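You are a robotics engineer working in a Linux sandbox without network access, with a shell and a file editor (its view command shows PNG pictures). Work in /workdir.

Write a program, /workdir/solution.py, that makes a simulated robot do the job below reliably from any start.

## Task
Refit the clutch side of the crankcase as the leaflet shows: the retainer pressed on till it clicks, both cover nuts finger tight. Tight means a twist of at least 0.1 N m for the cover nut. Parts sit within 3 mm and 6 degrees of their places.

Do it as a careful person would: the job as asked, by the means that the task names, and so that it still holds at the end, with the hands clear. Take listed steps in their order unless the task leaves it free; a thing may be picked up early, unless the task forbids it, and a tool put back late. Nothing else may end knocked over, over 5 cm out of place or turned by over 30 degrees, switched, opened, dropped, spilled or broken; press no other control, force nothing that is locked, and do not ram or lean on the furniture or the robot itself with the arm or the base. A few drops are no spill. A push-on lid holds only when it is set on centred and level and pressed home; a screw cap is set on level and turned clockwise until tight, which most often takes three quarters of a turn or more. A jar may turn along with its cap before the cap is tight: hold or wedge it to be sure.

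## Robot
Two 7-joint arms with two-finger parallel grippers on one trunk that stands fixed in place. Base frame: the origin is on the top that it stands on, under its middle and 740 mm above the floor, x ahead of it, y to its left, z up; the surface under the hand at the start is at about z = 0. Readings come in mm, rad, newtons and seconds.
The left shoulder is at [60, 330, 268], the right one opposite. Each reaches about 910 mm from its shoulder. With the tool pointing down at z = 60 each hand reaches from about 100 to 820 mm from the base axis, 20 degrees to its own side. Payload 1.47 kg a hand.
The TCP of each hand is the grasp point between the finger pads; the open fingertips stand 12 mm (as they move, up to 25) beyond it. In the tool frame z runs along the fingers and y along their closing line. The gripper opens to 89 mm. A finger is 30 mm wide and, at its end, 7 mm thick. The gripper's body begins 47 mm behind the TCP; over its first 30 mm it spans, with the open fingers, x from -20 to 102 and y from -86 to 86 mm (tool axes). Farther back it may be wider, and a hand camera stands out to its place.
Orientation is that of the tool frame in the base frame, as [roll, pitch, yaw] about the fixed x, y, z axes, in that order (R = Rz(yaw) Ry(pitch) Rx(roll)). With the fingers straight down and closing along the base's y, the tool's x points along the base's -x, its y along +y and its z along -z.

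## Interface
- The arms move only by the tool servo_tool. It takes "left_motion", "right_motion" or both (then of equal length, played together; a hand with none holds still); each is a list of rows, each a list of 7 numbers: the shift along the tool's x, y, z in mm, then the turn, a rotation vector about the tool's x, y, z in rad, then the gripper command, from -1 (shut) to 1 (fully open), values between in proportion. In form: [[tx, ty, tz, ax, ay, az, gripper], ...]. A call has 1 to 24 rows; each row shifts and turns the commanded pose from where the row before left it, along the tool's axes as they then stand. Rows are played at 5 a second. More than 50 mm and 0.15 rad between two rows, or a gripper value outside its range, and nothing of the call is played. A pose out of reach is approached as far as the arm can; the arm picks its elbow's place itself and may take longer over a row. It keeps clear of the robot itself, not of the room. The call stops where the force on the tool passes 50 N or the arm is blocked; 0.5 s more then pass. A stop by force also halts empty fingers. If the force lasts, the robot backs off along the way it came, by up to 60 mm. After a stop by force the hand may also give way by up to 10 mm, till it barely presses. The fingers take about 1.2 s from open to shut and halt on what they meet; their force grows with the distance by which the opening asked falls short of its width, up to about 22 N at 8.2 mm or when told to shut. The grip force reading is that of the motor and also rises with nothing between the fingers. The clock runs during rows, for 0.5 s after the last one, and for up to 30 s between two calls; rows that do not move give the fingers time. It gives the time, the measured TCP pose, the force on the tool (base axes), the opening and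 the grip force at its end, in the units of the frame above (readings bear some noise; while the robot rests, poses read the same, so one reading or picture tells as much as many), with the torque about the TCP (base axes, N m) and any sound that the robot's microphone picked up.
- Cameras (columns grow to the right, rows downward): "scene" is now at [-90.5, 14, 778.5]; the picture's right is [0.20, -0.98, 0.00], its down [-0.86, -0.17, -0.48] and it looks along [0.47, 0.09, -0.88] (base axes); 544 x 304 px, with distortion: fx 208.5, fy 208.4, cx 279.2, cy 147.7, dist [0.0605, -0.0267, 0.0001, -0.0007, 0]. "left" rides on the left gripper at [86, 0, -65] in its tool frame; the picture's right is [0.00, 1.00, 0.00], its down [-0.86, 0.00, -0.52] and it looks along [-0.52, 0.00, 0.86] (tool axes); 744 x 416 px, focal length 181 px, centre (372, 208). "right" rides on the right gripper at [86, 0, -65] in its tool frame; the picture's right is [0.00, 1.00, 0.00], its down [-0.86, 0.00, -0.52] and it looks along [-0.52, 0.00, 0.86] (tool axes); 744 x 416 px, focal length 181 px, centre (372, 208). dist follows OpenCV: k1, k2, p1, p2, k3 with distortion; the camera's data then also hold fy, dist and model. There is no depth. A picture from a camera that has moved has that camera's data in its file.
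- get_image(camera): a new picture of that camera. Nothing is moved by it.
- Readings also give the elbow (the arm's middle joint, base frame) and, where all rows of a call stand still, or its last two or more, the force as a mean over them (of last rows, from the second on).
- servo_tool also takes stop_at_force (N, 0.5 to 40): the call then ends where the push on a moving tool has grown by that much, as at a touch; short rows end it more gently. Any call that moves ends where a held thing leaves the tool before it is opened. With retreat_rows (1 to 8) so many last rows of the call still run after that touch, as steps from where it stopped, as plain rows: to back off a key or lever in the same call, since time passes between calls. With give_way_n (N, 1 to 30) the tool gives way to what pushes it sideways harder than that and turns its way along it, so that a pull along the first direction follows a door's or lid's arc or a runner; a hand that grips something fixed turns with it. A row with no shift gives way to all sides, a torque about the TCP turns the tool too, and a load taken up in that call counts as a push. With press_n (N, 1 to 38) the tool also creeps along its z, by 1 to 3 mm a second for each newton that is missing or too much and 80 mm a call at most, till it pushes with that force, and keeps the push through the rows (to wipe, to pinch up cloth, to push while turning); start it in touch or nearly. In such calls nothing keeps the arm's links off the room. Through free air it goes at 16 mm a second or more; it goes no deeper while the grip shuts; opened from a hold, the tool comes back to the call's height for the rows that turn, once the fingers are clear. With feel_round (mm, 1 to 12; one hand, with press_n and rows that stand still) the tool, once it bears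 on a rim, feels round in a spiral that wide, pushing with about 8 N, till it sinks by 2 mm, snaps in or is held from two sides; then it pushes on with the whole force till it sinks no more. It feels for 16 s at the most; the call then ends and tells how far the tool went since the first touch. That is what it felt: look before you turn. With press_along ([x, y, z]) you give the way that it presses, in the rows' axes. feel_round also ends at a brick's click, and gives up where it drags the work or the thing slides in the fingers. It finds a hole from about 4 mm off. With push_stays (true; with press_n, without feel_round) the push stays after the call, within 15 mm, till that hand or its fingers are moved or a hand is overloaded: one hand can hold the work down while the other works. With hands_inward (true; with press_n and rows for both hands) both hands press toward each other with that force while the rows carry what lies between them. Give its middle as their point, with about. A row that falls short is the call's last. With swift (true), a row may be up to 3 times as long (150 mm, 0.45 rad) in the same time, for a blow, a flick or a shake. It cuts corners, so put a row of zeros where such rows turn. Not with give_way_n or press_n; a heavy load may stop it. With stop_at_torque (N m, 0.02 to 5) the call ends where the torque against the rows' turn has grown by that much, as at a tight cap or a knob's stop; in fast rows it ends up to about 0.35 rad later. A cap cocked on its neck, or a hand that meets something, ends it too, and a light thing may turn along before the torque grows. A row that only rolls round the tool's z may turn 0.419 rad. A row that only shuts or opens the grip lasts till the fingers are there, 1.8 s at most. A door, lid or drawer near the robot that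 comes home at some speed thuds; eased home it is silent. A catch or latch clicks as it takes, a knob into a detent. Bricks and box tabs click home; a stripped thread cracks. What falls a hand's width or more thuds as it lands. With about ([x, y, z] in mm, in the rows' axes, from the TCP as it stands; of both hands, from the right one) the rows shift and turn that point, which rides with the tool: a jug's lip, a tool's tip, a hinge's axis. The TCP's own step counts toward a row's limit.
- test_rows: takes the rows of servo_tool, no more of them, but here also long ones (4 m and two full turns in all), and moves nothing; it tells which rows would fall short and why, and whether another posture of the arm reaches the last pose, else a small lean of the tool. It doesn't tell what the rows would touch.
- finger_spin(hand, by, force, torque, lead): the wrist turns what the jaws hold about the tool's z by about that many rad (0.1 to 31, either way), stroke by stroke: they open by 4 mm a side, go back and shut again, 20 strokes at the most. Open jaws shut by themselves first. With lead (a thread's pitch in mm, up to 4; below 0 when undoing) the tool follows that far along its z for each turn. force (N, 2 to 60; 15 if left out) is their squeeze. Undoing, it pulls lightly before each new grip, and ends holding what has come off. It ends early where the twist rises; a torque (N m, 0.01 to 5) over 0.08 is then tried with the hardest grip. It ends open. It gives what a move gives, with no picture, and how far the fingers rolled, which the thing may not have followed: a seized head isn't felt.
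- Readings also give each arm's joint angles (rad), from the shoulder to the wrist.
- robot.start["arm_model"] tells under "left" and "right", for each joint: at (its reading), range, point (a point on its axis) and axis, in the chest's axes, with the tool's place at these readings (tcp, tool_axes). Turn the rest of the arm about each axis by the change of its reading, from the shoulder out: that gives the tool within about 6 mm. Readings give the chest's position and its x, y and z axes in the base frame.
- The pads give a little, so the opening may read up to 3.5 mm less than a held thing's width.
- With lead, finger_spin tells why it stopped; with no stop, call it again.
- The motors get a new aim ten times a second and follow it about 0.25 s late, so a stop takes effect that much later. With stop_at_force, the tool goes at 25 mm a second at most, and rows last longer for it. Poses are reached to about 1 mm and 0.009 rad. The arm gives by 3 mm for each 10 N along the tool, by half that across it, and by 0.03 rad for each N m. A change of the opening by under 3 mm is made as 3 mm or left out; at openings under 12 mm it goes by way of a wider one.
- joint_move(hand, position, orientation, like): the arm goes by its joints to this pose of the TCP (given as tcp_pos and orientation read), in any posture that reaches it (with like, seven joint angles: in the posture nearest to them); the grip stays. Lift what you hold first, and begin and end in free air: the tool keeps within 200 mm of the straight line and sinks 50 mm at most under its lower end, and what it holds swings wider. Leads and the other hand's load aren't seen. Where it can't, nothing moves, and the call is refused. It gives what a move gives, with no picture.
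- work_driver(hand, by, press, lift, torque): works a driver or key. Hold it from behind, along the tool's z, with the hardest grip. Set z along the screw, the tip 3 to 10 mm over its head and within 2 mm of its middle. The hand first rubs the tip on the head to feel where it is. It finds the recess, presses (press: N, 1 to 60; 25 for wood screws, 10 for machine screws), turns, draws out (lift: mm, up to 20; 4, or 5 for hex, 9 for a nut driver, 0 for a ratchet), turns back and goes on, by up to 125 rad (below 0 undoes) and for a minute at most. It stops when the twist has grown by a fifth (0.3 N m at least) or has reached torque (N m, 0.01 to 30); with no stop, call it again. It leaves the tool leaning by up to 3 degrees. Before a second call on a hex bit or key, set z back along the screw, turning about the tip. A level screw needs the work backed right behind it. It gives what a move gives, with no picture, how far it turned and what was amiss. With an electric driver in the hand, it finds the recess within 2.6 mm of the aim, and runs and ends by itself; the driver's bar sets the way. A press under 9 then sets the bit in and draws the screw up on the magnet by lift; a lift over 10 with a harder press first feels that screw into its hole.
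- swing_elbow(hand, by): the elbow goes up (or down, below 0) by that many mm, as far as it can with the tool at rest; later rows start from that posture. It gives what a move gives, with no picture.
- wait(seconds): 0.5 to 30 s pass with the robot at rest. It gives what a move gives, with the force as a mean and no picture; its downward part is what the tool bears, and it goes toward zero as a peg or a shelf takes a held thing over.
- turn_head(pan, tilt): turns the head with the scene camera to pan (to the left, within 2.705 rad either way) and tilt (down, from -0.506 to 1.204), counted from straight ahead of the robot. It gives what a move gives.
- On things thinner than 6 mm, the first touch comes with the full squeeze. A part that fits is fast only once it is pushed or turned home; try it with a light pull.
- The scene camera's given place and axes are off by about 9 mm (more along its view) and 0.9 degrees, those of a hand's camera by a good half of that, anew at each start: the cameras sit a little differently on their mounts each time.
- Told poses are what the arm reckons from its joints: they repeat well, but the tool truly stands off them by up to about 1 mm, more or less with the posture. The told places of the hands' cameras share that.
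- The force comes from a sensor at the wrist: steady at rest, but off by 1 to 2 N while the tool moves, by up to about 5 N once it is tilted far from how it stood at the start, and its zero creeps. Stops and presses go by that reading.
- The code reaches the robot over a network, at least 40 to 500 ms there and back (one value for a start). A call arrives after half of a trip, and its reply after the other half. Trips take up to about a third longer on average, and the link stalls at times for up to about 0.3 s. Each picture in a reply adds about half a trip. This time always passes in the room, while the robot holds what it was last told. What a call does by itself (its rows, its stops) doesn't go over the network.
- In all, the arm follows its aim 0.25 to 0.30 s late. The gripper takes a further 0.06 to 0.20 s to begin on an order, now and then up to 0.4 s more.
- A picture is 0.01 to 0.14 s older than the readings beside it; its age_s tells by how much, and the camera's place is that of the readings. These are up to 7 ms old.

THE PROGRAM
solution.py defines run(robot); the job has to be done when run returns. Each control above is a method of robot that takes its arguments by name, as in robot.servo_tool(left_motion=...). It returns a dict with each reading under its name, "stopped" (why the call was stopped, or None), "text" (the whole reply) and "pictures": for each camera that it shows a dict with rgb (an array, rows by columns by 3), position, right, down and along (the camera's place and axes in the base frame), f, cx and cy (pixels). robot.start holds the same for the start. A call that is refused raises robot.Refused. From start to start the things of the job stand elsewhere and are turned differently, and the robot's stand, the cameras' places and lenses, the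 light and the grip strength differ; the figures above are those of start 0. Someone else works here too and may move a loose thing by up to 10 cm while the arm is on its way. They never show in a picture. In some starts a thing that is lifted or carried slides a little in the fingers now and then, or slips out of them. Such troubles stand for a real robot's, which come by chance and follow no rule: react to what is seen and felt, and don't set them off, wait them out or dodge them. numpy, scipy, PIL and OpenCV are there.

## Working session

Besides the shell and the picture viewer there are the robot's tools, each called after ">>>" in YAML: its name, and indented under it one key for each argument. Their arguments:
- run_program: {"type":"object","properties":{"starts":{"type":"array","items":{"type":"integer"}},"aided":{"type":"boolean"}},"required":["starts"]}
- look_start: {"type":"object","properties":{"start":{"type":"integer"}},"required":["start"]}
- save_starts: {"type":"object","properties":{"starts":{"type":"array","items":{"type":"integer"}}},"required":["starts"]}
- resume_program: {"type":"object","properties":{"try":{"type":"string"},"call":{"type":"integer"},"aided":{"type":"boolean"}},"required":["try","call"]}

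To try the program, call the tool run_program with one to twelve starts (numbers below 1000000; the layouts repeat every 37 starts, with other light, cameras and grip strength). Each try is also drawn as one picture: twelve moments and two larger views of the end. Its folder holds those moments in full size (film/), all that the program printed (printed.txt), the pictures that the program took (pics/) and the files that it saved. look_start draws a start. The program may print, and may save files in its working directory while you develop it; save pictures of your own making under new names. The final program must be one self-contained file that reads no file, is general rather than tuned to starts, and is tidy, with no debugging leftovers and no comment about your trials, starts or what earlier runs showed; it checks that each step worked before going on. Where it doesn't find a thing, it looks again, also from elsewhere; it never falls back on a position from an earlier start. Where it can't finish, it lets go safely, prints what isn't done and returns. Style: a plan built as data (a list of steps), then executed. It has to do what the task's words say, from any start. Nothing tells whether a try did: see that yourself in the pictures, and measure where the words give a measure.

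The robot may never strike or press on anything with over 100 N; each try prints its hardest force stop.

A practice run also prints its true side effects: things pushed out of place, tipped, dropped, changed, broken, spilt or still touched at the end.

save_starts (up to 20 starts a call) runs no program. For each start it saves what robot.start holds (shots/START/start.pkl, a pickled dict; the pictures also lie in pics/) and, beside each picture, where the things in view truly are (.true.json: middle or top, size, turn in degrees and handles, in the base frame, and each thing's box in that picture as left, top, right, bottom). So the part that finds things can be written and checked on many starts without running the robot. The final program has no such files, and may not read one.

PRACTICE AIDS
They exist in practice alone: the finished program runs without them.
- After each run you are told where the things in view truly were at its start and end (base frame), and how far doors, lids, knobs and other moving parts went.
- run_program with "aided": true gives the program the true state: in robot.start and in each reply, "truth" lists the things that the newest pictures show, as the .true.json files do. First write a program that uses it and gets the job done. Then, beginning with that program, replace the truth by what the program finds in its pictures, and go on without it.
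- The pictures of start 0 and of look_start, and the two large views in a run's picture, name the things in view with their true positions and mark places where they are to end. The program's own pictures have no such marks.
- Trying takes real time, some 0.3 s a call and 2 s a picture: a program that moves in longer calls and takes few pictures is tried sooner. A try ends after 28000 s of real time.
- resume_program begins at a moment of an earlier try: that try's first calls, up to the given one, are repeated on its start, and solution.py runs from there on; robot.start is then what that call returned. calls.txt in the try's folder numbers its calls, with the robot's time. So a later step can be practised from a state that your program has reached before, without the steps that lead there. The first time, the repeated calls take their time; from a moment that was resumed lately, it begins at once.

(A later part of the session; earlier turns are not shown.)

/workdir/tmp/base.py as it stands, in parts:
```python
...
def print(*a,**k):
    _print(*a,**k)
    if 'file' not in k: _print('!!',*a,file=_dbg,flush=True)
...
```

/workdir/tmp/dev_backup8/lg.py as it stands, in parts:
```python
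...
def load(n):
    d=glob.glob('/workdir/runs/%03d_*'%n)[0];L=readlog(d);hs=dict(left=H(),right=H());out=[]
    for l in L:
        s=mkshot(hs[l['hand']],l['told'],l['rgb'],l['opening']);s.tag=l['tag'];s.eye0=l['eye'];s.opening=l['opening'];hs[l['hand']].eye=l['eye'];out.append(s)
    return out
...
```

```bash
cd /workdir/dev; cat t_leaf.py; grep -n "def find_leaflet" -A75 p*.py | head -150; ls ../runs | tail -20
```

```text
import sys,glob,json,builtins,time
from data import *
from p10_job import *
from PIL import Image
OUT=[]
builtins.log=lambda *a:OUT.append(a)
def truth(n):
    for k in [n%37]+[m for m in (100,137,1062) if m%37==n%37]:
        for f in glob.glob('/workdir/shots/%d/pics/*.true.json'%k):
            d=json.load(open(f))
            for t in (d if isinstance(d,list) else d.get('things',d.get('truth',[]))):
                if 'leaflet' in t['name']: return np.array(t['middle'])
for run in sys.argv[1:]:
    n=int(run.split('start')[1]);t0=time.time()
    fs=[f for f in sorted(glob.glob(run+'/pics/*_left.json')+glob.glob(run+'/pics/*_right.json')) if '/000_' not in f][:3]
    if len(fs)<3: continue
    side='left' if 'left' in fs[0] else 'right'
    h=H();h.eye=np.eye(4);h.grey=np.zeros(3);S=[]
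    for f in fs+[run+'/pics/000_%s.json'%side]:
        d=json.load(open(f));d['rgb']=np.array(Image.open(f[:-4]+'png').convert('RGB'));S.append(Shot(h,d,89))
    case=calibrate(h,find_crankcase(S[1])[1],S[:3])
    OUT.clear();p=find_leaflet(case,S);tr=truth(n)
    print(n,'first',OUT[-1][1:],'then',p[:3,3].round(),round(agreement(PAGE_EDGES,p@ON_STAND,S,blur=1.0)[0],2),'true in its frame',None if tr is None else carry(inverse(p),tr).round(),'%.0fs'%(time.time()-t0),flush=True)
p3_vision.py:249:def find_leaflet(case, shots):
p3_vision.py-250-    """The pose of the leaflet, which stands behind the crankcase and faces it.
p3_vision.py-251-    Its long lower edge is the easiest to find, so the best match is then tried all along that line."""
p3_vision.py-252-    def best_of(poses, shifts):
p3_vision.py-253-        found = [refine(PAGE_EDGES, pose, shots, (10, 10, 1, 0, 0, 0.05), (6, 4, 2))
p3_vision.py-254-                 for _, pose in best_match(PAGE_EDGES, poses, shots, shifts, 2.5, 4)]
p3_vision.py-255-        return max(found, key=lambda pose: agreement(PAGE_EDGES, pose, shots, blur=1.0)[0])
p3_vision.py-256-
p3_vision.py-257-    page = best_of([case @ frame((x, y, 0), UP * yaw) @ ON_STAND for x in range(-320, 400, 80) for y in (160, 240, 320)
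p3_vision.py-258-                    for yaw in np.radians(np.arange(-21, 22, 3))], square_of_shifts(40, 8) @ case[:3, :3].T)
p3_vision.py-259-    log("leaflet", page[:3, 3].round(), agreement(PAGE_EDGES, page, shots, blur=1.0)[0].round(2))  #dbg
p3_vision.py-260-    page = best_of([page @ frame((x, 0, 0)) for x in range(-400, 401, 40)], np.outer(np.arange(-20, 21, 4), page[:3, 0]))
p3_vision.py-261-    return page @ inverse(ON_STAND)
p3_vision.py-262-
p3_vision.py-263-
p3_vision.py-264-# ---------------------------------------------------------------- the bench
p3_vision.py-265-
p3_vision.py-266-def tints_at(points, shots):
p3_vision.py-267-    return np.vstack([shot.tints(points)[shot.open_to(points)] for shot in shots])
p3_vision.py-268-
p3_vision.py-269-
p3_vision.py-270-def bench_tint(case, shots):
p3_vision.py-271-    """The tint of the bench's green top, or None where too little of it is in view."""
p3_vision.py-272-    tints = tints_at(carry(case, square_of_shifts(220, 11) * (1.8, 1.2, 0) + (50, 20, 0)), shots)
p3_vision.py-273-    if len(tints) < 400:
p3_vision.py-274-        return None
p3_vision.py-275-    greenest = np.median(tints[np.argsort(-tints[:, :2].min(1))[:len(tints) // 2]], 0)
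p3_vision.py-276-    return np.median(tints[np.argsort(norm(tints[:, :2] - greenest[:2]))[:len(tints) // 2]], 0)
p3_vision.py-277-
p3_vision.py-278-
p3_vision.py-279-def grey_tint(case, shots):
p3_vision.py-280-    """The tint of the crankcase's grey deck, with the brightness of the bench."""
p3_vision.py-281-    deck = carry(case, [(x, y, 50) for x in range(-30, 31, 10) for y in (-42, -36, 36, 42)])
p3_vision.py-282-    return np.r_[np.median(tints_at(deck, shots), 0)[:2], bench_tint(case, shots)[2]]
p3_vision.py-283-
p3_vision.py-284-
p3_vision.py-285-def find_wall(case, shots):
p3_vision.py-286-    """A pose on the wall behind the crankcase, where the green of the bench ends."""
p3_vision.py-287-    ys = np.arange(200, 900, 5.0)
p3_vision.py-288-    points = carry(case, np.dstack(np.meshgrid(np.arange(-600, 800, 5.0), ys, [0.0])))
p3_vision.py-289-    green = np.zeros(points.shape[:2], bool)
p3_vision.py-290-    for shot in shots:
p3_vision.py-291-        tint = bench_tint(case, [shot])
p3_vision.py-292-        if tint is not None:
p3_vision.py-293-            alike = norm(shot.tints(points)[..., :2] - tint[:2]) < 0.09
p3_vision.py-294-            green |= ndimage.binary_opening(alike, np.ones((5, 9)))
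p3_vision.py-295-    ends = green.sum(1) < 9
p3_vision.py-296-    return case @ frame((0, ys[ends.argmax() if ends.any() else -1], 0))
071_start1061
071_start1062
071_start1063
073_start1062
074_start1062
074_start1064
074_start1065
074_start1066
074_start1067
074_start1068
074_start1069
074_start1099
076_start1071
076_start1072
076_start1073
076_start1074
076_start1075
076_start1076
076_start1077
076_start1358
```

```bash
cd /workdir/dev; python - <<'E'
import json,glob
f=glob.glob('/workdir/shots/*/pics/*scene*.true.json')[0]
d=json.load(open(f)); print(type(d), json.dumps(d)[:900])
E
```

```text
<class 'dict'> {"time_s": 0.0, "things": [{"name": "needle bearing", "centre": [166.0, 739.0, 7.0], "size": [16.0, 16.0, 14.0], "yaw": -3.0, "tilt": 90, "foot_top_z": [-3.0, 18.0]}, {"name": "clutch drum", "centre": [334.0, 736.0, 18.0], "size": [60.0, 60.0, 25.0], "yaw": -50.0, "tilt": 11, "foot_top_z": [0.0, 36.0]}, {"name": "rim sprocket", "centre": [426.0, 467.0, 4.0], "size": [36.0, 36.0, 9.0], "yaw": 19.0, "tilt": 0, "foot_top_z": [0.0, 9.0], "box": [248, 91, 255, 99]}, {"name": "steel side plate", "centre": [228.0, 133.0, 23.0], "size": [88.0, 56.0, 2.0], "yaw": -84.0, "tilt": 0, "foot_top_z": [22.0, 24.0], "box": [285, 152, 311, 171]}, {"name": "sprocket cover", "centre": [482.0, 48.0, 18.0], "size": [198.0, 98.0, 35.0], "yaw": -104.0, "tilt": 0, "foot_top_z": [0.0, 35.0], "box": [321, 102, 368, 142]}, {"name": "push-on retainer", "centre": [393.0, 581.0, 5.0], "size": [25.0, 22.0, 10.0], "yaw"
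```

```bash
cd /workdir/dev; export OMP_NUM_THREADS=1; sed -i "s/t\['middle'\]/t['centre']/" t_leaf.py; (timeout 280 python t_leaf.py ../runs/076_start1358 ../runs/074_start1062 ../runs/076_start107[1-4] > /tmp/l1.txt 2>&1 &) ; timeout 280 python t_leaf.py ../runs/076_start107[5-7] ../runs/074_start106[4-6] > /tmp/l2.txt 2>&1; sleep 3; cat /tmp/l1.txt /tmp/l2.txt
```

```text
1358 first (array([ 494., -744.,    6.]), np.float64(0.49)) then [ 350. -587.   -0.] 0.71 true in its frame [  1.  95. 133.] 5s
1062 first (array([ 353., -586.,    5.]), np.float64(0.81)) then [ 353. -586.    1.] 0.81 true in its frame [  2.  97. 132.] 5s
1071 first (array([576., 160.,   6.]), np.float64(0.77)) then [576. 160.   2.] 0.77 true in its frame [ -5.  97. 131.] 6s
1072 first (array([537., 135.,   6.]), np.float64(0.77)) then [537. 135.   2.] 0.77 true in its frame [ -1.  98. 131.] 6s
1073 first (array([620., 206.,   6.]), np.float64(0.77)) then [620. 206.   2.] 0.77 true in its frame [ -2.  96. 131.] 6s
1074 first (array([ 222., -734.,    4.]), np.float64(0.32)) then [ 225. -740.    0.] 0.35 true in its frame None 3s
1075 first (array([542., 134.,   6.]), np.float64(0.76)) then [542. 134.   2.] 0.76 true in its frame [  0.  98. 131.] 6s
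1076 first (array([483., 481.,   5.]), np.float64(0.74)) then [483. 482.   1.] 0.73 true in its frame None 6s
1077 first (array([587., 215.,   5.]), np.float64(0.77)) then [587. 215.   1.] 0.77 true in its frame [ -2.  97. 132.] 6s
1064 first (array([-208.,  166.,    5.]), np.float64(0.36)) then [-220.  167.    1.] 0.34 true in its frame None 4s
1065 first (array([567., 191.,   5.]), np.float64(0.79)) then [567. 192.   2.] 0.79 true in its frame [ -0.  96. 131.] 6s
1066 first (array([ 16., 280.,   4.]), np.float64(0.36)) then [ 16. 279.  -0.] 0.36 true in its frame [-90. 657. 133.] 4s
```

```bash
cd /workdir/dev; grep -n "find_leaflet" -B28 -A22 p8_bench.py | head -130; for r in 074_start1064 074_start1066 076_start1074; do ls ../runs/$r/pics | grep png | head -12 | tr '\n' ' '; echo; head -8 ../runs/$r/printed.txt; done
```

```text
75-
76-    def measure_case(self):
77-        """Pictures of the crankcase from three sides, which give its pose and the camera's."""
78-        hand, middle = self.hand, carry(self.case, (50, 0, 0))
79-        for height, spread in ((230, 1.9), (250, 1.5)):
80-            shots = []
81-            for turn in np.array([spread, 0, -spread]) * (np.sign(hand.state()[3]) or 1):
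82-                yaw = heading(middle - hand.shoulder) + turn
83-                pose = camera_at(middle + (50 * np.cos(yaw), 50 * np.sin(yaw), height), yaw, 0)
84-                if not shots:
85-                    self.room.travel(hand, frame((*pose[:2, 3], 350), pose[:3, :3]), rest=0)
86-                self.room.travel(hand, pose, rest=2)
87-                shots.append(hand.look())
88-            case = calibrate(hand, self.case, shots)
89-            log("cal", [agreement(CASE, case, [shot])[0] for shot in shots])  #dbg
90-            if min(agreement(CASE, case, [shot])[0] for shot in shots) > 0.45:
91-                self.case = case
92-                return shots
93-            hand.eye = np.eye(4)
94-        raise Mishap("the crankcase could not be measured")
95-
96-    def get_to_know(self, robot, steps):
97-        """Finds the fixed things, and a likely place for each step's part."""
98-        first = self.find_case(robot)
99-        hand, shots = self.hand, self.measure_case()
100-        hand.grey = grey_tint(self.case, shots)
101-        self.green = bench_tint(self.case, shots)
102-        self.fix("case", crankcase_bulk(), self.case, CASE)
103:        leaflet = find_leaflet(self.case, shots + first)
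104-        self.room.put("leaflet", leaflet_bulk(), leaflet)
105-        self.screens.update(leaflet=(PAGE_EDGES, leaflet @ ON_STAND), pole=(POLE, np.eye(4)))
106-        self.screens.update({each.name: (ARM_FOOT, frame(each.shoulder * (1, 1, 0))) for each in self.hands})
107-        self.work_with(hand)
108-        for shot in shots:
109-            shot.screens = list(self.screens.values())
110-        self.view = self.survey(1, shots)
111-        for k, outline in enumerate(self.view.boards()):
112-            self.fix(("board", k), Shape(1).block(outline, 0, 10), np.eye(4))
113-        for part in PARTS:
114-            waiting = [step for step in steps if step.part is part]
115-            most = 7 if part is NUT else 1 if part.oblong else 3
116-            for step, pose in zip(waiting, self.sightings(self.view, part, self.room, most)):
117-                self.lay(step, pose)
118-                log("seen", step.name, self.say(pose))  #dbg
119-
120-    def say(self, pose):  #dbg
121-        pose = inverse(self.case) @ pose  #dbg
122-        return "%s tilt %.1f yaw %.1f" % (pose[:3, 3].round(1), np.degrees(tilt_of(pose)), np.degrees(heading(pose[:3, 0])))  #dbg
123-  #dbg
124-    def survey(self, side, shots=()):
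125-        spots = [carry(self.case, (x, 110 * side * (-1) ** k, 0)) for k, x in enumerate(SURVEY)]
000_left.png 000_right.png 000_scene.png 006_left.png 008_left.png 011_left.png 015_left.png 018_left.png 022_left.png 025_left.png 029_left.png 032_left.png 
All is fitted and checked.
000_left.png 000_right.png 000_scene.png 006_left.png 008_left.png 011_left.png 015_left.png 018_left.png 022_left.png 025_left.png 029_left.png 032_left.png 
rim sprocket on the splines: it has shifted in the fingers
rim sprocket on the splines: it slipped out of the fingers
rim sprocket on the splines: it slipped out of the fingers
retainer pressed on: it slipped out of the fingers
All is fitted and checked.
000_left.png 000_right.png 000_scene.png 006_left.png 008_left.png 011_left.png 016_left.png 019_left.png 023_left.png 026_left.png 030_left.png 033_left.png 
rim sprocket on the splines: it slipped out of the fingers
All is fitted and checked.
```

```bash
cd /workdir/dev; export OMP_NUM_THREADS=1; sed -i "s/if '\/000_' not in f\]\[:3\]/if '\/000_' not in f][int(os.environ.get('OFF',0)):][:3]/; s/^import sys,glob/import os,sys,glob/" t_leaf.py; OFF=1 timeout 200 python t_leaf.py ../runs/074_start1064 ../runs/074_start1066 ../runs/076_start1074; head -20 ../runs/074_start1064/calls.txt | cut -c1-150
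```

```text
1064 first (array([645., 292.,   5.]), np.float64(0.78)) then [645. 292.   1.] 0.78 true in its frame None 5s
1066 first (array([602., 247.,   5.]), np.float64(0.76)) then [602. 247.   1.] 0.76 true in its frame [ -0.  96. 132.] 5s
1074 first (array([708., 259.,   6.]), np.float64(0.77)) then [708. 259.   2.] 0.77 true in its frame None 4s
1 8.0 s servo_tool
2 10.6 s servo_tool
3 14.2 s servo_tool
4 14.3 s get_image
5 18.7 s servo_tool
6 18.8 s get_image
7 23.2 s servo_tool
8 23.3 s get_image
9 27.8 s test_rows
10 32.6 s servo_tool
11 32.8 s get_image
12 33.0 s test_rows
13 35.8 s servo_tool
14 36.0 s get_image
15 36.2 s test_rows
16 38.9 s servo_tool
17 39.0 s get_image
18 39.2 s test_rows
19 42.1 s servo_tool
20 42.2 s get_image
```

```bash
cd /workdir/dev; python build.py final; awk 'length>125' ../solution.py | wc -l; wc -l ../solution.py; python -m pyflakes ../solution.py 2>&1 | head; grep -n "#dbg\|log(" ../solution.py | head; cp ../solution.py ../tmp/final_f.py; cp -r /workdir/dev /workdir/tmp/dev_backup9; diff ../tmp/final_e.py ../tmp/final_f.py
```

```text
2171 lines
0
2171 ../solution.py
python3.13: No module named pyflakes
332:        light = np.log(sample(self.rgb, pixels.reshape(len(pixels), -1, 2)).reshape(points.shape) + 12)
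476:    light = np.log(view.mean(2) + 10)
534,542c534,544
<     """Score and pose of the leaflet, which stands behind the crankcase and faces it."""
<     poses = [case @ frame((x, y, 0), UP * yaw) @ ON_STAND for x in range(-320, 400, 80)
<              for y in (160, 240, 320) for yaw in np.radians(np.arange(-21, 22, 3))]
<     shifts = square_of_shifts(40, 8) @ case[:3, :3].T
<     found = []
<     for _, pose in best_match(PAGE_EDGES, poses, shots, shifts, 2.5, 4):
<         pose = refine(PAGE_EDGES, pose, shots, (10, 10, 1, 0, 0, 0.05), (6, 4, 2))
<         found.append((agreement(PAGE_EDGES, pose, shots, blur=1.0)[0], pose @ inverse(ON_STAND)))
<     return max(found, key=lambda match: match[0])
---
>     """The pose of the leaflet, which stands behind the crankcase and faces it.
>     Its long lower edge is the easiest to find, so the best match is then tried all along that line."""
>     def best_of(poses, shifts):
>         found = [refine(PAGE_EDGES, pose, shots, (10, 10, 1, 0, 0, 0.05), (6, 4, 2))
>                  for _, pose in best_match(PAGE_EDGES, poses, shots, shifts, 2.5, 4)]
>         return max(found, key=lambda pose: agreement(PAGE_EDGES, pose, shots, blur=1.0)[0])
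> 
>     page = best_of([case @ frame((x, y, 0), UP * yaw) @ ON_STAND for x in range(-320, 400, 80) for y in (160, 240, 320)
>                     for yaw in np.radians(np.arange(-21, 22, 3))], square_of_shifts(40, 8) @ case[:3, :3].T)
>     page = best_of([page @ frame((x, 0, 0)) for x in range(-400, 401, 40)], np.outer(np.arange(-20, 21, 4), page[:3, 0]))
>     return page @ inverse(ON_STAND)
1351c1353
<         leaflet = find_leaflet(self.case, shots + first)[1]
---
>         leaflet = find_leaflet(self.case, shots + first)
```

>>> run_program:
  starts: [1136,1078,1079,1080,1081,1082,1083,1084]

```text
start 1136: the program ran to its end; ended at 1151 s after 590 calls; force stops 0; side effects: none; picture: runs/077_start1136/film.png
truly, at the start (base frame, mm): needle bearing middle [438.0, -555.0, 7.0], turned -43.0 degrees; clutch drum middle [795.0, -756.0, 13.0], turned 66.0 degrees; rim sprocket middle [567.0, -707.0, 4.0], turned -41.0 degrees; steel side plate middle [473.0, -146.0, 23.0], turned 168.0 degrees; sprocket cover middle [239.0, -256.0, 18.0], turned 134.0 degrees; push-on retainer middle [754.0, -614.0, 15.0], turned -121.0 degrees; cover nut middle [385.0, -449.0, 6.0], turned -124.0 degrees; cover nut middle [209.0, -346.0, 6.0], turned -91.0 degrees; narrow parts board middle [430.0, -137.0, 11.0], turned 168.0 degrees; clutch leaflet middle [279.0, -649.0, 133.0], turned 131.0 degrees; square parts board middle [670.0, -624.0, 8.0], turned 135.0 degrees
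truly, at the end (base frame, mm): needle bearing middle [532.0, -465.0, 74.0], turned -25.0 degrees; clutch drum middle [531.0, -466.0, 68.0], turned -167.0 degrees; rim sprocket middle [530.0, -466.0, 73.0], turned -48.0 degrees; steel side plate middle [468.0, -402.0, 71.0], turned 134.0 degrees; sprocket cover middle [505.0, -441.0, 89.0], turned 135.0 degrees; push-on retainer middle [532.0, -465.0, 86.0], turned -46.0 degrees; cover nut middle [482.0, -416.0, 101.0], turned -123.0 degrees; cover nut middle [454.0, -387.0, 101.0], turned -125.0 degrees; narrow parts board middle [430.0, -137.0, 11.0], turned 168.0 degrees; clutch leaflet middle [279.0, -649.0, 133.0], turned 131.0 degrees; square parts board middle [670.0, -624.0, 8.0], turned 135.0 degrees
first cover nut tight: it is no longer where it was
All is fitted and checked.

start 1078: the program ran to its end; ended at 887 s after 292 calls; force stops 0; side effects: none; picture: runs/077_start1078/film.png
truly, at the start (base frame, mm): clutch drum middle [564.0, 314.0, 13.0], turned -78.0 degrees; rim sprocket middle [682.0, 579.0, 14.0], turned 53.0 degrees; steel side plate middle [244.0, 218.0, 23.0], turned -123.0 degrees; sprocket cover middle [318.0, 86.0, 18.0], turned -137.0 degrees; push-on retainer middle [759.0, 414.0, 5.0], turned -138.0 degrees; cover nut middle [459.0, 232.0, 6.0], turned 30.0 degrees; cover nut middle [318.0, 355.0, 9.0], turned 61.0 degrees; clutch leaflet middle [585.0, 51.0, 133.0], turned -140.0 degrees; narrow parts board middle [220.0, 181.0, 11.0], turned -123.0 degrees
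truly, at the end (base frame, mm): steel side plate middle [401.0, 325.0, 71.0], turned -135.0 degrees; sprocket cover middle [441.0, 365.0, 89.0], turned -135.0 degrees; cover nut middle [416.0, 341.0, 101.0], turned 14.0 degrees; cover nut middle [387.0, 313.0, 101.0], turned 70.0 degrees; narrow parts board middle [220.0, 181.0, 11.0], turned -123.0 degrees; clutch leaflet middle [585.0, 51.0, 133.0], turned -140.0 degrees; square parts board middle [618.0, 542.0, 8.0], turned -136.0 degrees
All is fitted and checked.

start 1079: the program ran to its end; ended at 972 s after 326 calls; force stops 0; side effects: none; picture: runs/077_start1079/film.png
truly, at the start (base frame, mm): needle bearing middle [316.0, 416.0, 7.0], turned -63.0 degrees; clutch drum middle [328.0, 529.0, 13.0], turned -75.0 degrees; rim sprocket middle [604.0, 665.0, 14.0], turned -126.0 degrees; steel side plate middle [199.0, 295.0, 23.0], turned -107.0 degrees; sprocket cover middle [315.0, 12.0, 18.0], turned -68.0 degrees; push-on retainer middle [577.0, 329.0, 5.0], turned -163.0 degrees; clutch leaflet middle [614.0, 173.0, 133.0], turned -135.0 degrees
truly, at the end (base frame, mm): steel side plate middle [401.0, 327.0, 71.0], turned -135.0 degrees; sprocket cover middle [442.0, 364.0, 89.0], turned -135.0 degrees; cover nut middle [387.0, 313.0, 101.0], turned -109.0 degrees; cover nut middle [416.0, 341.0, 101.0], turned 74.0 degrees; clutch leaflet middle [614.0, 173.0, 133.0], turned -135.0 degrees; narrow parts board middle [186.0, 253.0, 11.0], turned -107.0 degrees; square parts board middle [641.0, 580.0, 8.0], turned -137.0 degrees
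first cover nut tight: stopped in row 17 (left hand): the arm was blocked (arm near the robot's body); the commanded pose is now the measured one
first cover nut tight: it slipped out of the fingers
All is fitted and checked.

start 1080: the program ran to its end; ended at 898 s after 336 calls; force stops 0; side effects: none; picture: runs/077_start1080/film.png
truly, at the start (base frame, mm): needle bearing middle [415.0, 251.0, 15.0], turned 136.0 degrees; clutch drum middle [645.0, 594.0, 21.0], turned 141.0 degrees; rim sprocket middle [494.0, 246.0, 4.0], turned 112.0 degrees; steel side plate middle [227.0, 191.0, 23.0], turned -147.0 degrees; sprocket cover middle [325.0, 7.0, 18.0], turned 16.0 degrees; push-on retainer middle [461.0, 585.0, 15.0], turned -84.0 degrees; cover nut middle [439.0, 171.0, 6.0], turned -116.0 degrees; cover nut middle [278.0, 362.0, 6.0], turned 11.0 degrees; square parts board middle [541.0, 622.0, 8.0], turned -134.0 degrees; clutch leaflet middle [701.0, 130.0, 133.0], turned -136.0 degrees; narrow parts board middle [190.0, 167.0, 11.0], turned -147.0 degrees
truly, at the end (base frame, mm): sprocket cover middle [441.0, 363.0, 89.0], turned -135.0 degrees; cover nut middle [387.0, 313.0, 101.0], turned -108.0 degrees; cover nut middle [416.0, 341.0, 101.0], turned -46.0 degrees; narrow parts board middle [190.0, 167.0, 11.0], turned -147.0 degrees; clutch leaflet middle [701.0, 130.0, 133.0], turned -136.0 degrees; square parts board middle [541.0, 622.0, 8.0], turned -134.0 degrees
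needle bearing on the shaft: it is no longer where it was
first cover nut tight: it has shifted in the fingers
All is fitted and checked.

start 1081: the program ran to its end; ended at 856 s after 311 calls; force stops 0; side effects: none; picture: runs/077_start1081/film.png
truly, at the start (base frame, mm): needle bearing middle [302.0, 466.0, 7.0], turned -66.0 degrees; clutch drum middle [677.0, 437.0, 23.0], turned 69.0 degrees; rim sprocket middle [590.0, 390.0, 14.0], turned -171.0 degrees; steel side plate middle [165.0, 171.0, 23.0], turned -158.0 degrees; sprocket cover middle [212.0, 12.0, 18.0], turned -134.0 degrees; push-on retainer middle [523.0, 179.0, 5.0], turned -175.0 degrees; cover nut middle [277.0, -59.0, 6.0], turned -111.0 degrees; clutch leaflet middle [649.0, 71.0, 133.0], turned -133.0 degrees
truly, at the end (base frame, mm): steel side plate middle [331.0, 255.0, 71.0], turned -136.0 degrees; sprocket cover middle [370.0, 293.0, 89.0], turned -135.0 degrees; cover nut middle [345.0, 270.0, 101.0], turned -63.0 degrees; cover nut middle [317.0, 242.0, 101.0], turned -124.0 degrees; narrow parts board middle [124.0, 155.0, 11.0], turned -158.0 degrees; clutch leaflet middle [649.0, 71.0, 133.0], turned -133.0 degrees; square parts board middle [607.0, 461.0, 8.0], turned -124.0 degrees
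All is fitted and checked.

start 1082: the program ran to its end; ended at 918 s after 318 calls; force stops 0; side effects: none; picture: runs/077_start1082/film.png
truly, at the start (base frame, mm): needle bearing middle [692.0, 499.0, 17.0], turned -75.0 degrees; clutch drum middle [601.0, 323.0, 13.0], turned -31.0 degrees; rim sprocket middle [320.0, 480.0, 4.0], turned 77.0 degrees; steel side plate middle [263.0, 210.0, 23.0], turned -138.0 degrees; sprocket cover middle [294.0, 15.0, 18.0], turned -104.0 degrees; push-on retainer middle [775.0, 562.0, 15.0], turned -175.0 degrees; cover nut middle [571.0, 245.0, 6.0], turned 89.0 degrees; cover nut middle [187.0, 304.0, 6.0], turned -3.0 degrees; narrow parts board middle [230.0, 180.0, 11.0], turned -138.0 degrees
truly, at the end (base frame, mm): steel side plate middle [436.0, 361.0, 71.0], turned -135.0 degrees; sprocket cover middle [476.0, 400.0, 89.0], turned -135.0 degrees; cover nut middle [451.0, 376.0, 101.0], turned 73.0 degrees; cover nut middle [423.0, 348.0, 101.0], turned 10.0 degrees; narrow parts board middle [230.0, 180.0, 11.0], turned -138.0 degrees; clutch leaflet middle [745.0, 194.0, 133.0], turned -133.0 degrees; square parts board middle [704.0, 520.0, 8.0], turned -122.0 degrees
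needle bearing on the shaft: it slipped out of the fingers
All is fitted and checked.

start 1083: the program ran to its end; ended at 941 s after 355 calls; force stops 0; side effects: none; picture: runs/077_start1083/film.png
truly, at the start (base frame, mm): needle bearing middle [372.0, 495.0, 7.0], turned -97.0 degrees; clutch drum middle [500.0, 622.0, 13.0], turned -76.0 degrees; rim sprocket middle [738.0, 455.0, 4.0], turned 91.0 degrees; steel side plate middle [181.0, 109.0, 23.0], turned -138.0 degrees; sprocket cover middle [206.0, -63.0, 18.0], turned 33.0 degrees; push-on retainer middle [472.0, 201.0, 5.0], turned -44.0 degrees; cover nut middle [213.0, 306.0, 6.0], turned -79.0 degrees; narrow parts board middle [148.0, 79.0, 11.0], turned -138.0 degrees; clutch leaflet middle [624.0, 87.0, 133.0], turned -144.0 degrees; square parts board middle [554.0, 458.0, 8.0], turned -135.0 degrees
truly, at the end (base frame, mm): steel side plate middle [330.0, 256.0, 71.0], turned -135.0 degrees; sprocket cover middle [370.0, 294.0, 89.0], turned -135.0 degrees; cover nut middle [345.0, 270.0, 101.0], turned -121.0 degrees; cover nut middle [317.0, 242.0, 101.0], turned -3.0 degrees; narrow parts board middle [147.0, 78.0, 11.0], turned -139.0 degrees; clutch leaflet middle [624.0, 87.0, 133.0], turned -144.0 degrees; square parts board middle [554.0, 458.0, 8.0], turned -135.0 degrees
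side plate on the studs: it slipped out of the fingers
All is fitted and checked.

start 1084: the program ran to its end; ended at 861 s after 288 calls; force stops 0; side effects: none; picture: runs/077_start1084/film.png
truly, at the start (base frame, mm): needle bearing middle [437.0, 540.0, 7.0], turned 163.0 degrees; clutch drum middle [644.0, 327.0, 13.0], turned 7.0 degrees; rim sprocket middle [713.0, 486.0, 14.0], turned 145.0 degrees; steel side plate middle [301.0, 452.0, 23.0], turned -100.0 degrees; sprocket cover middle [320.0, 33.0, 18.0], turned -134.0 degrees; push-on retainer middle [532.0, 723.0, 5.0], turned -70.0 degrees; cover nut middle [163.0, 243.0, 6.0], turned 8.0 degrees; cover nut middle [309.0, 187.0, 6.0], turned -133.0 degrees; clutch leaflet middle [674.0, 118.0, 133.0], turned -138.0 degrees; narrow parts board middle [294.0, 409.0, 11.0], turned -100.0 degrees
truly, at the end (base frame, mm): sprocket cover middle [512.0, 435.0, 89.0], turned -135.0 degrees; cover nut middle [458.0, 383.0, 101.0], turned 15.0 degrees; cover nut middle [486.0, 412.0, 101.0], turned -87.0 degrees; narrow parts board middle [294.0, 409.0, 11.0], turned -100.0 degrees; clutch leaflet middle [674.0, 118.0, 133.0], turned -138.0 degrees; square parts board middle [733.0, 531.0, 8.0], turned -144.0 degrees
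All is fitted and checked.
```

View /workdir/runs/077_start1136/film.png

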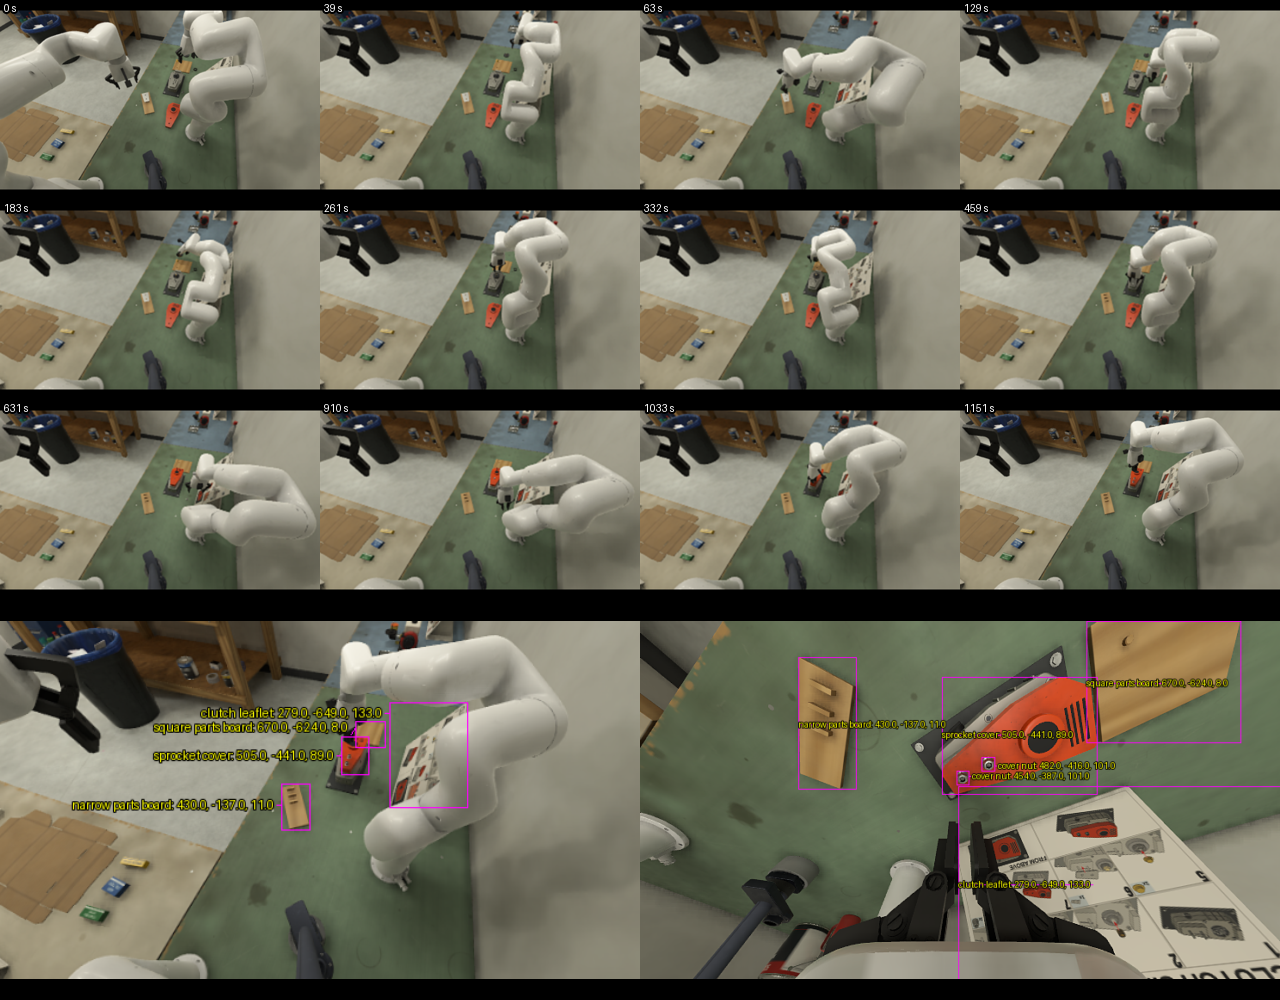

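View /workdir/runs/077_start1079/film.png

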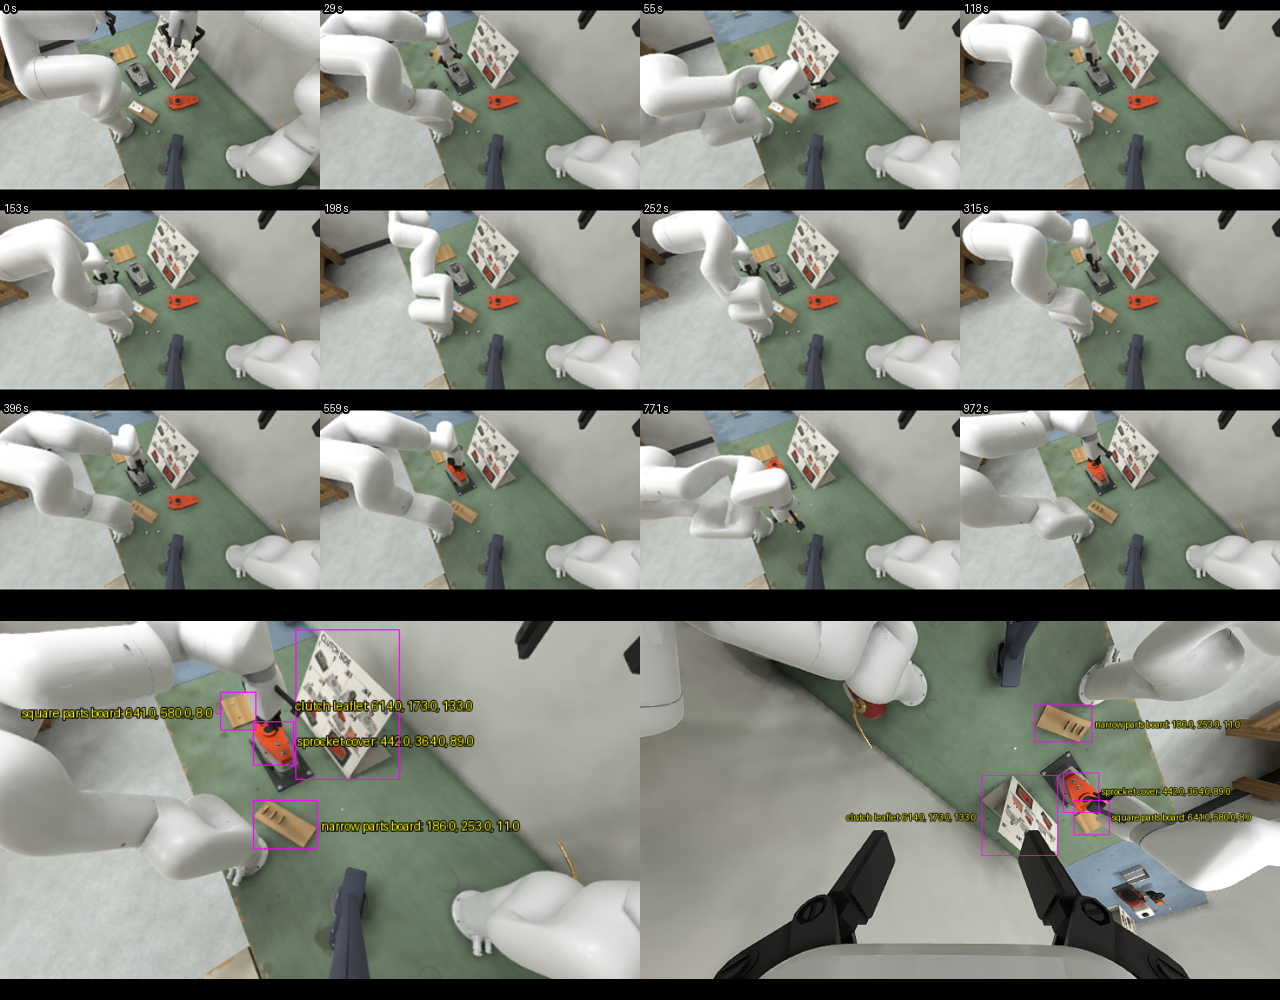

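```bash
cd /workdir/runs; ls 077_start1079; awk '{print $4}' 077_start1136/calls.txt | sort | uniq -c; tail -40 077_start1079/calls.txt | cut -c1-160
```

```text
calls.txt
film
film.png
pics
printed.txt
solution.py
      8 finger_spin
     79 get_image
    407 servo_tool
     36 swing_elbow
     60 test_rows
287 743.4 s servo_tool
288 743.7 s test_rows
289 748.9 s servo_tool
290 750.1 s swing_elbow
291 750.3 s get_image
292 751.2 s test_rows
293 756.9 s servo_tool
294 761.7 s servo_tool
295 762.9 s swing_elbow
296 763.1 s get_image
297 765.8 s test_rows
298 771.4 s servo_tool
299 776.2 s servo_tool
300 777.4 s swing_elbow
301 777.6 s get_image
302 779.6 s servo_tool
303 781.4 s servo_tool
304 783.6 s servo_tool
305 785.4 s servo_tool
306 785.6 s get_image
307 788.0 s servo_tool
308 788.3 s test_rows
309 793.1 s servo_tool
310 793.3 s get_image
311 795.1 s servo_tool
312 796.6 s servo_tool
313 859.5 s finger_spin
314 919.9 s finger_spin
315 944.4 s finger_spin
316 956.1 s finger_spin
317 957.5 s servo_tool
318 959.3 s servo_tool
319 961.7 s servo_tool
320 963.0 s swing_elbow
321 963.2 s get_image
322 965.5 s servo_tool
323 966.7 s servo_tool
324 969.3 s servo_tool
325 970.5 s servo_tool
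326 972.3 s servo_tool
```

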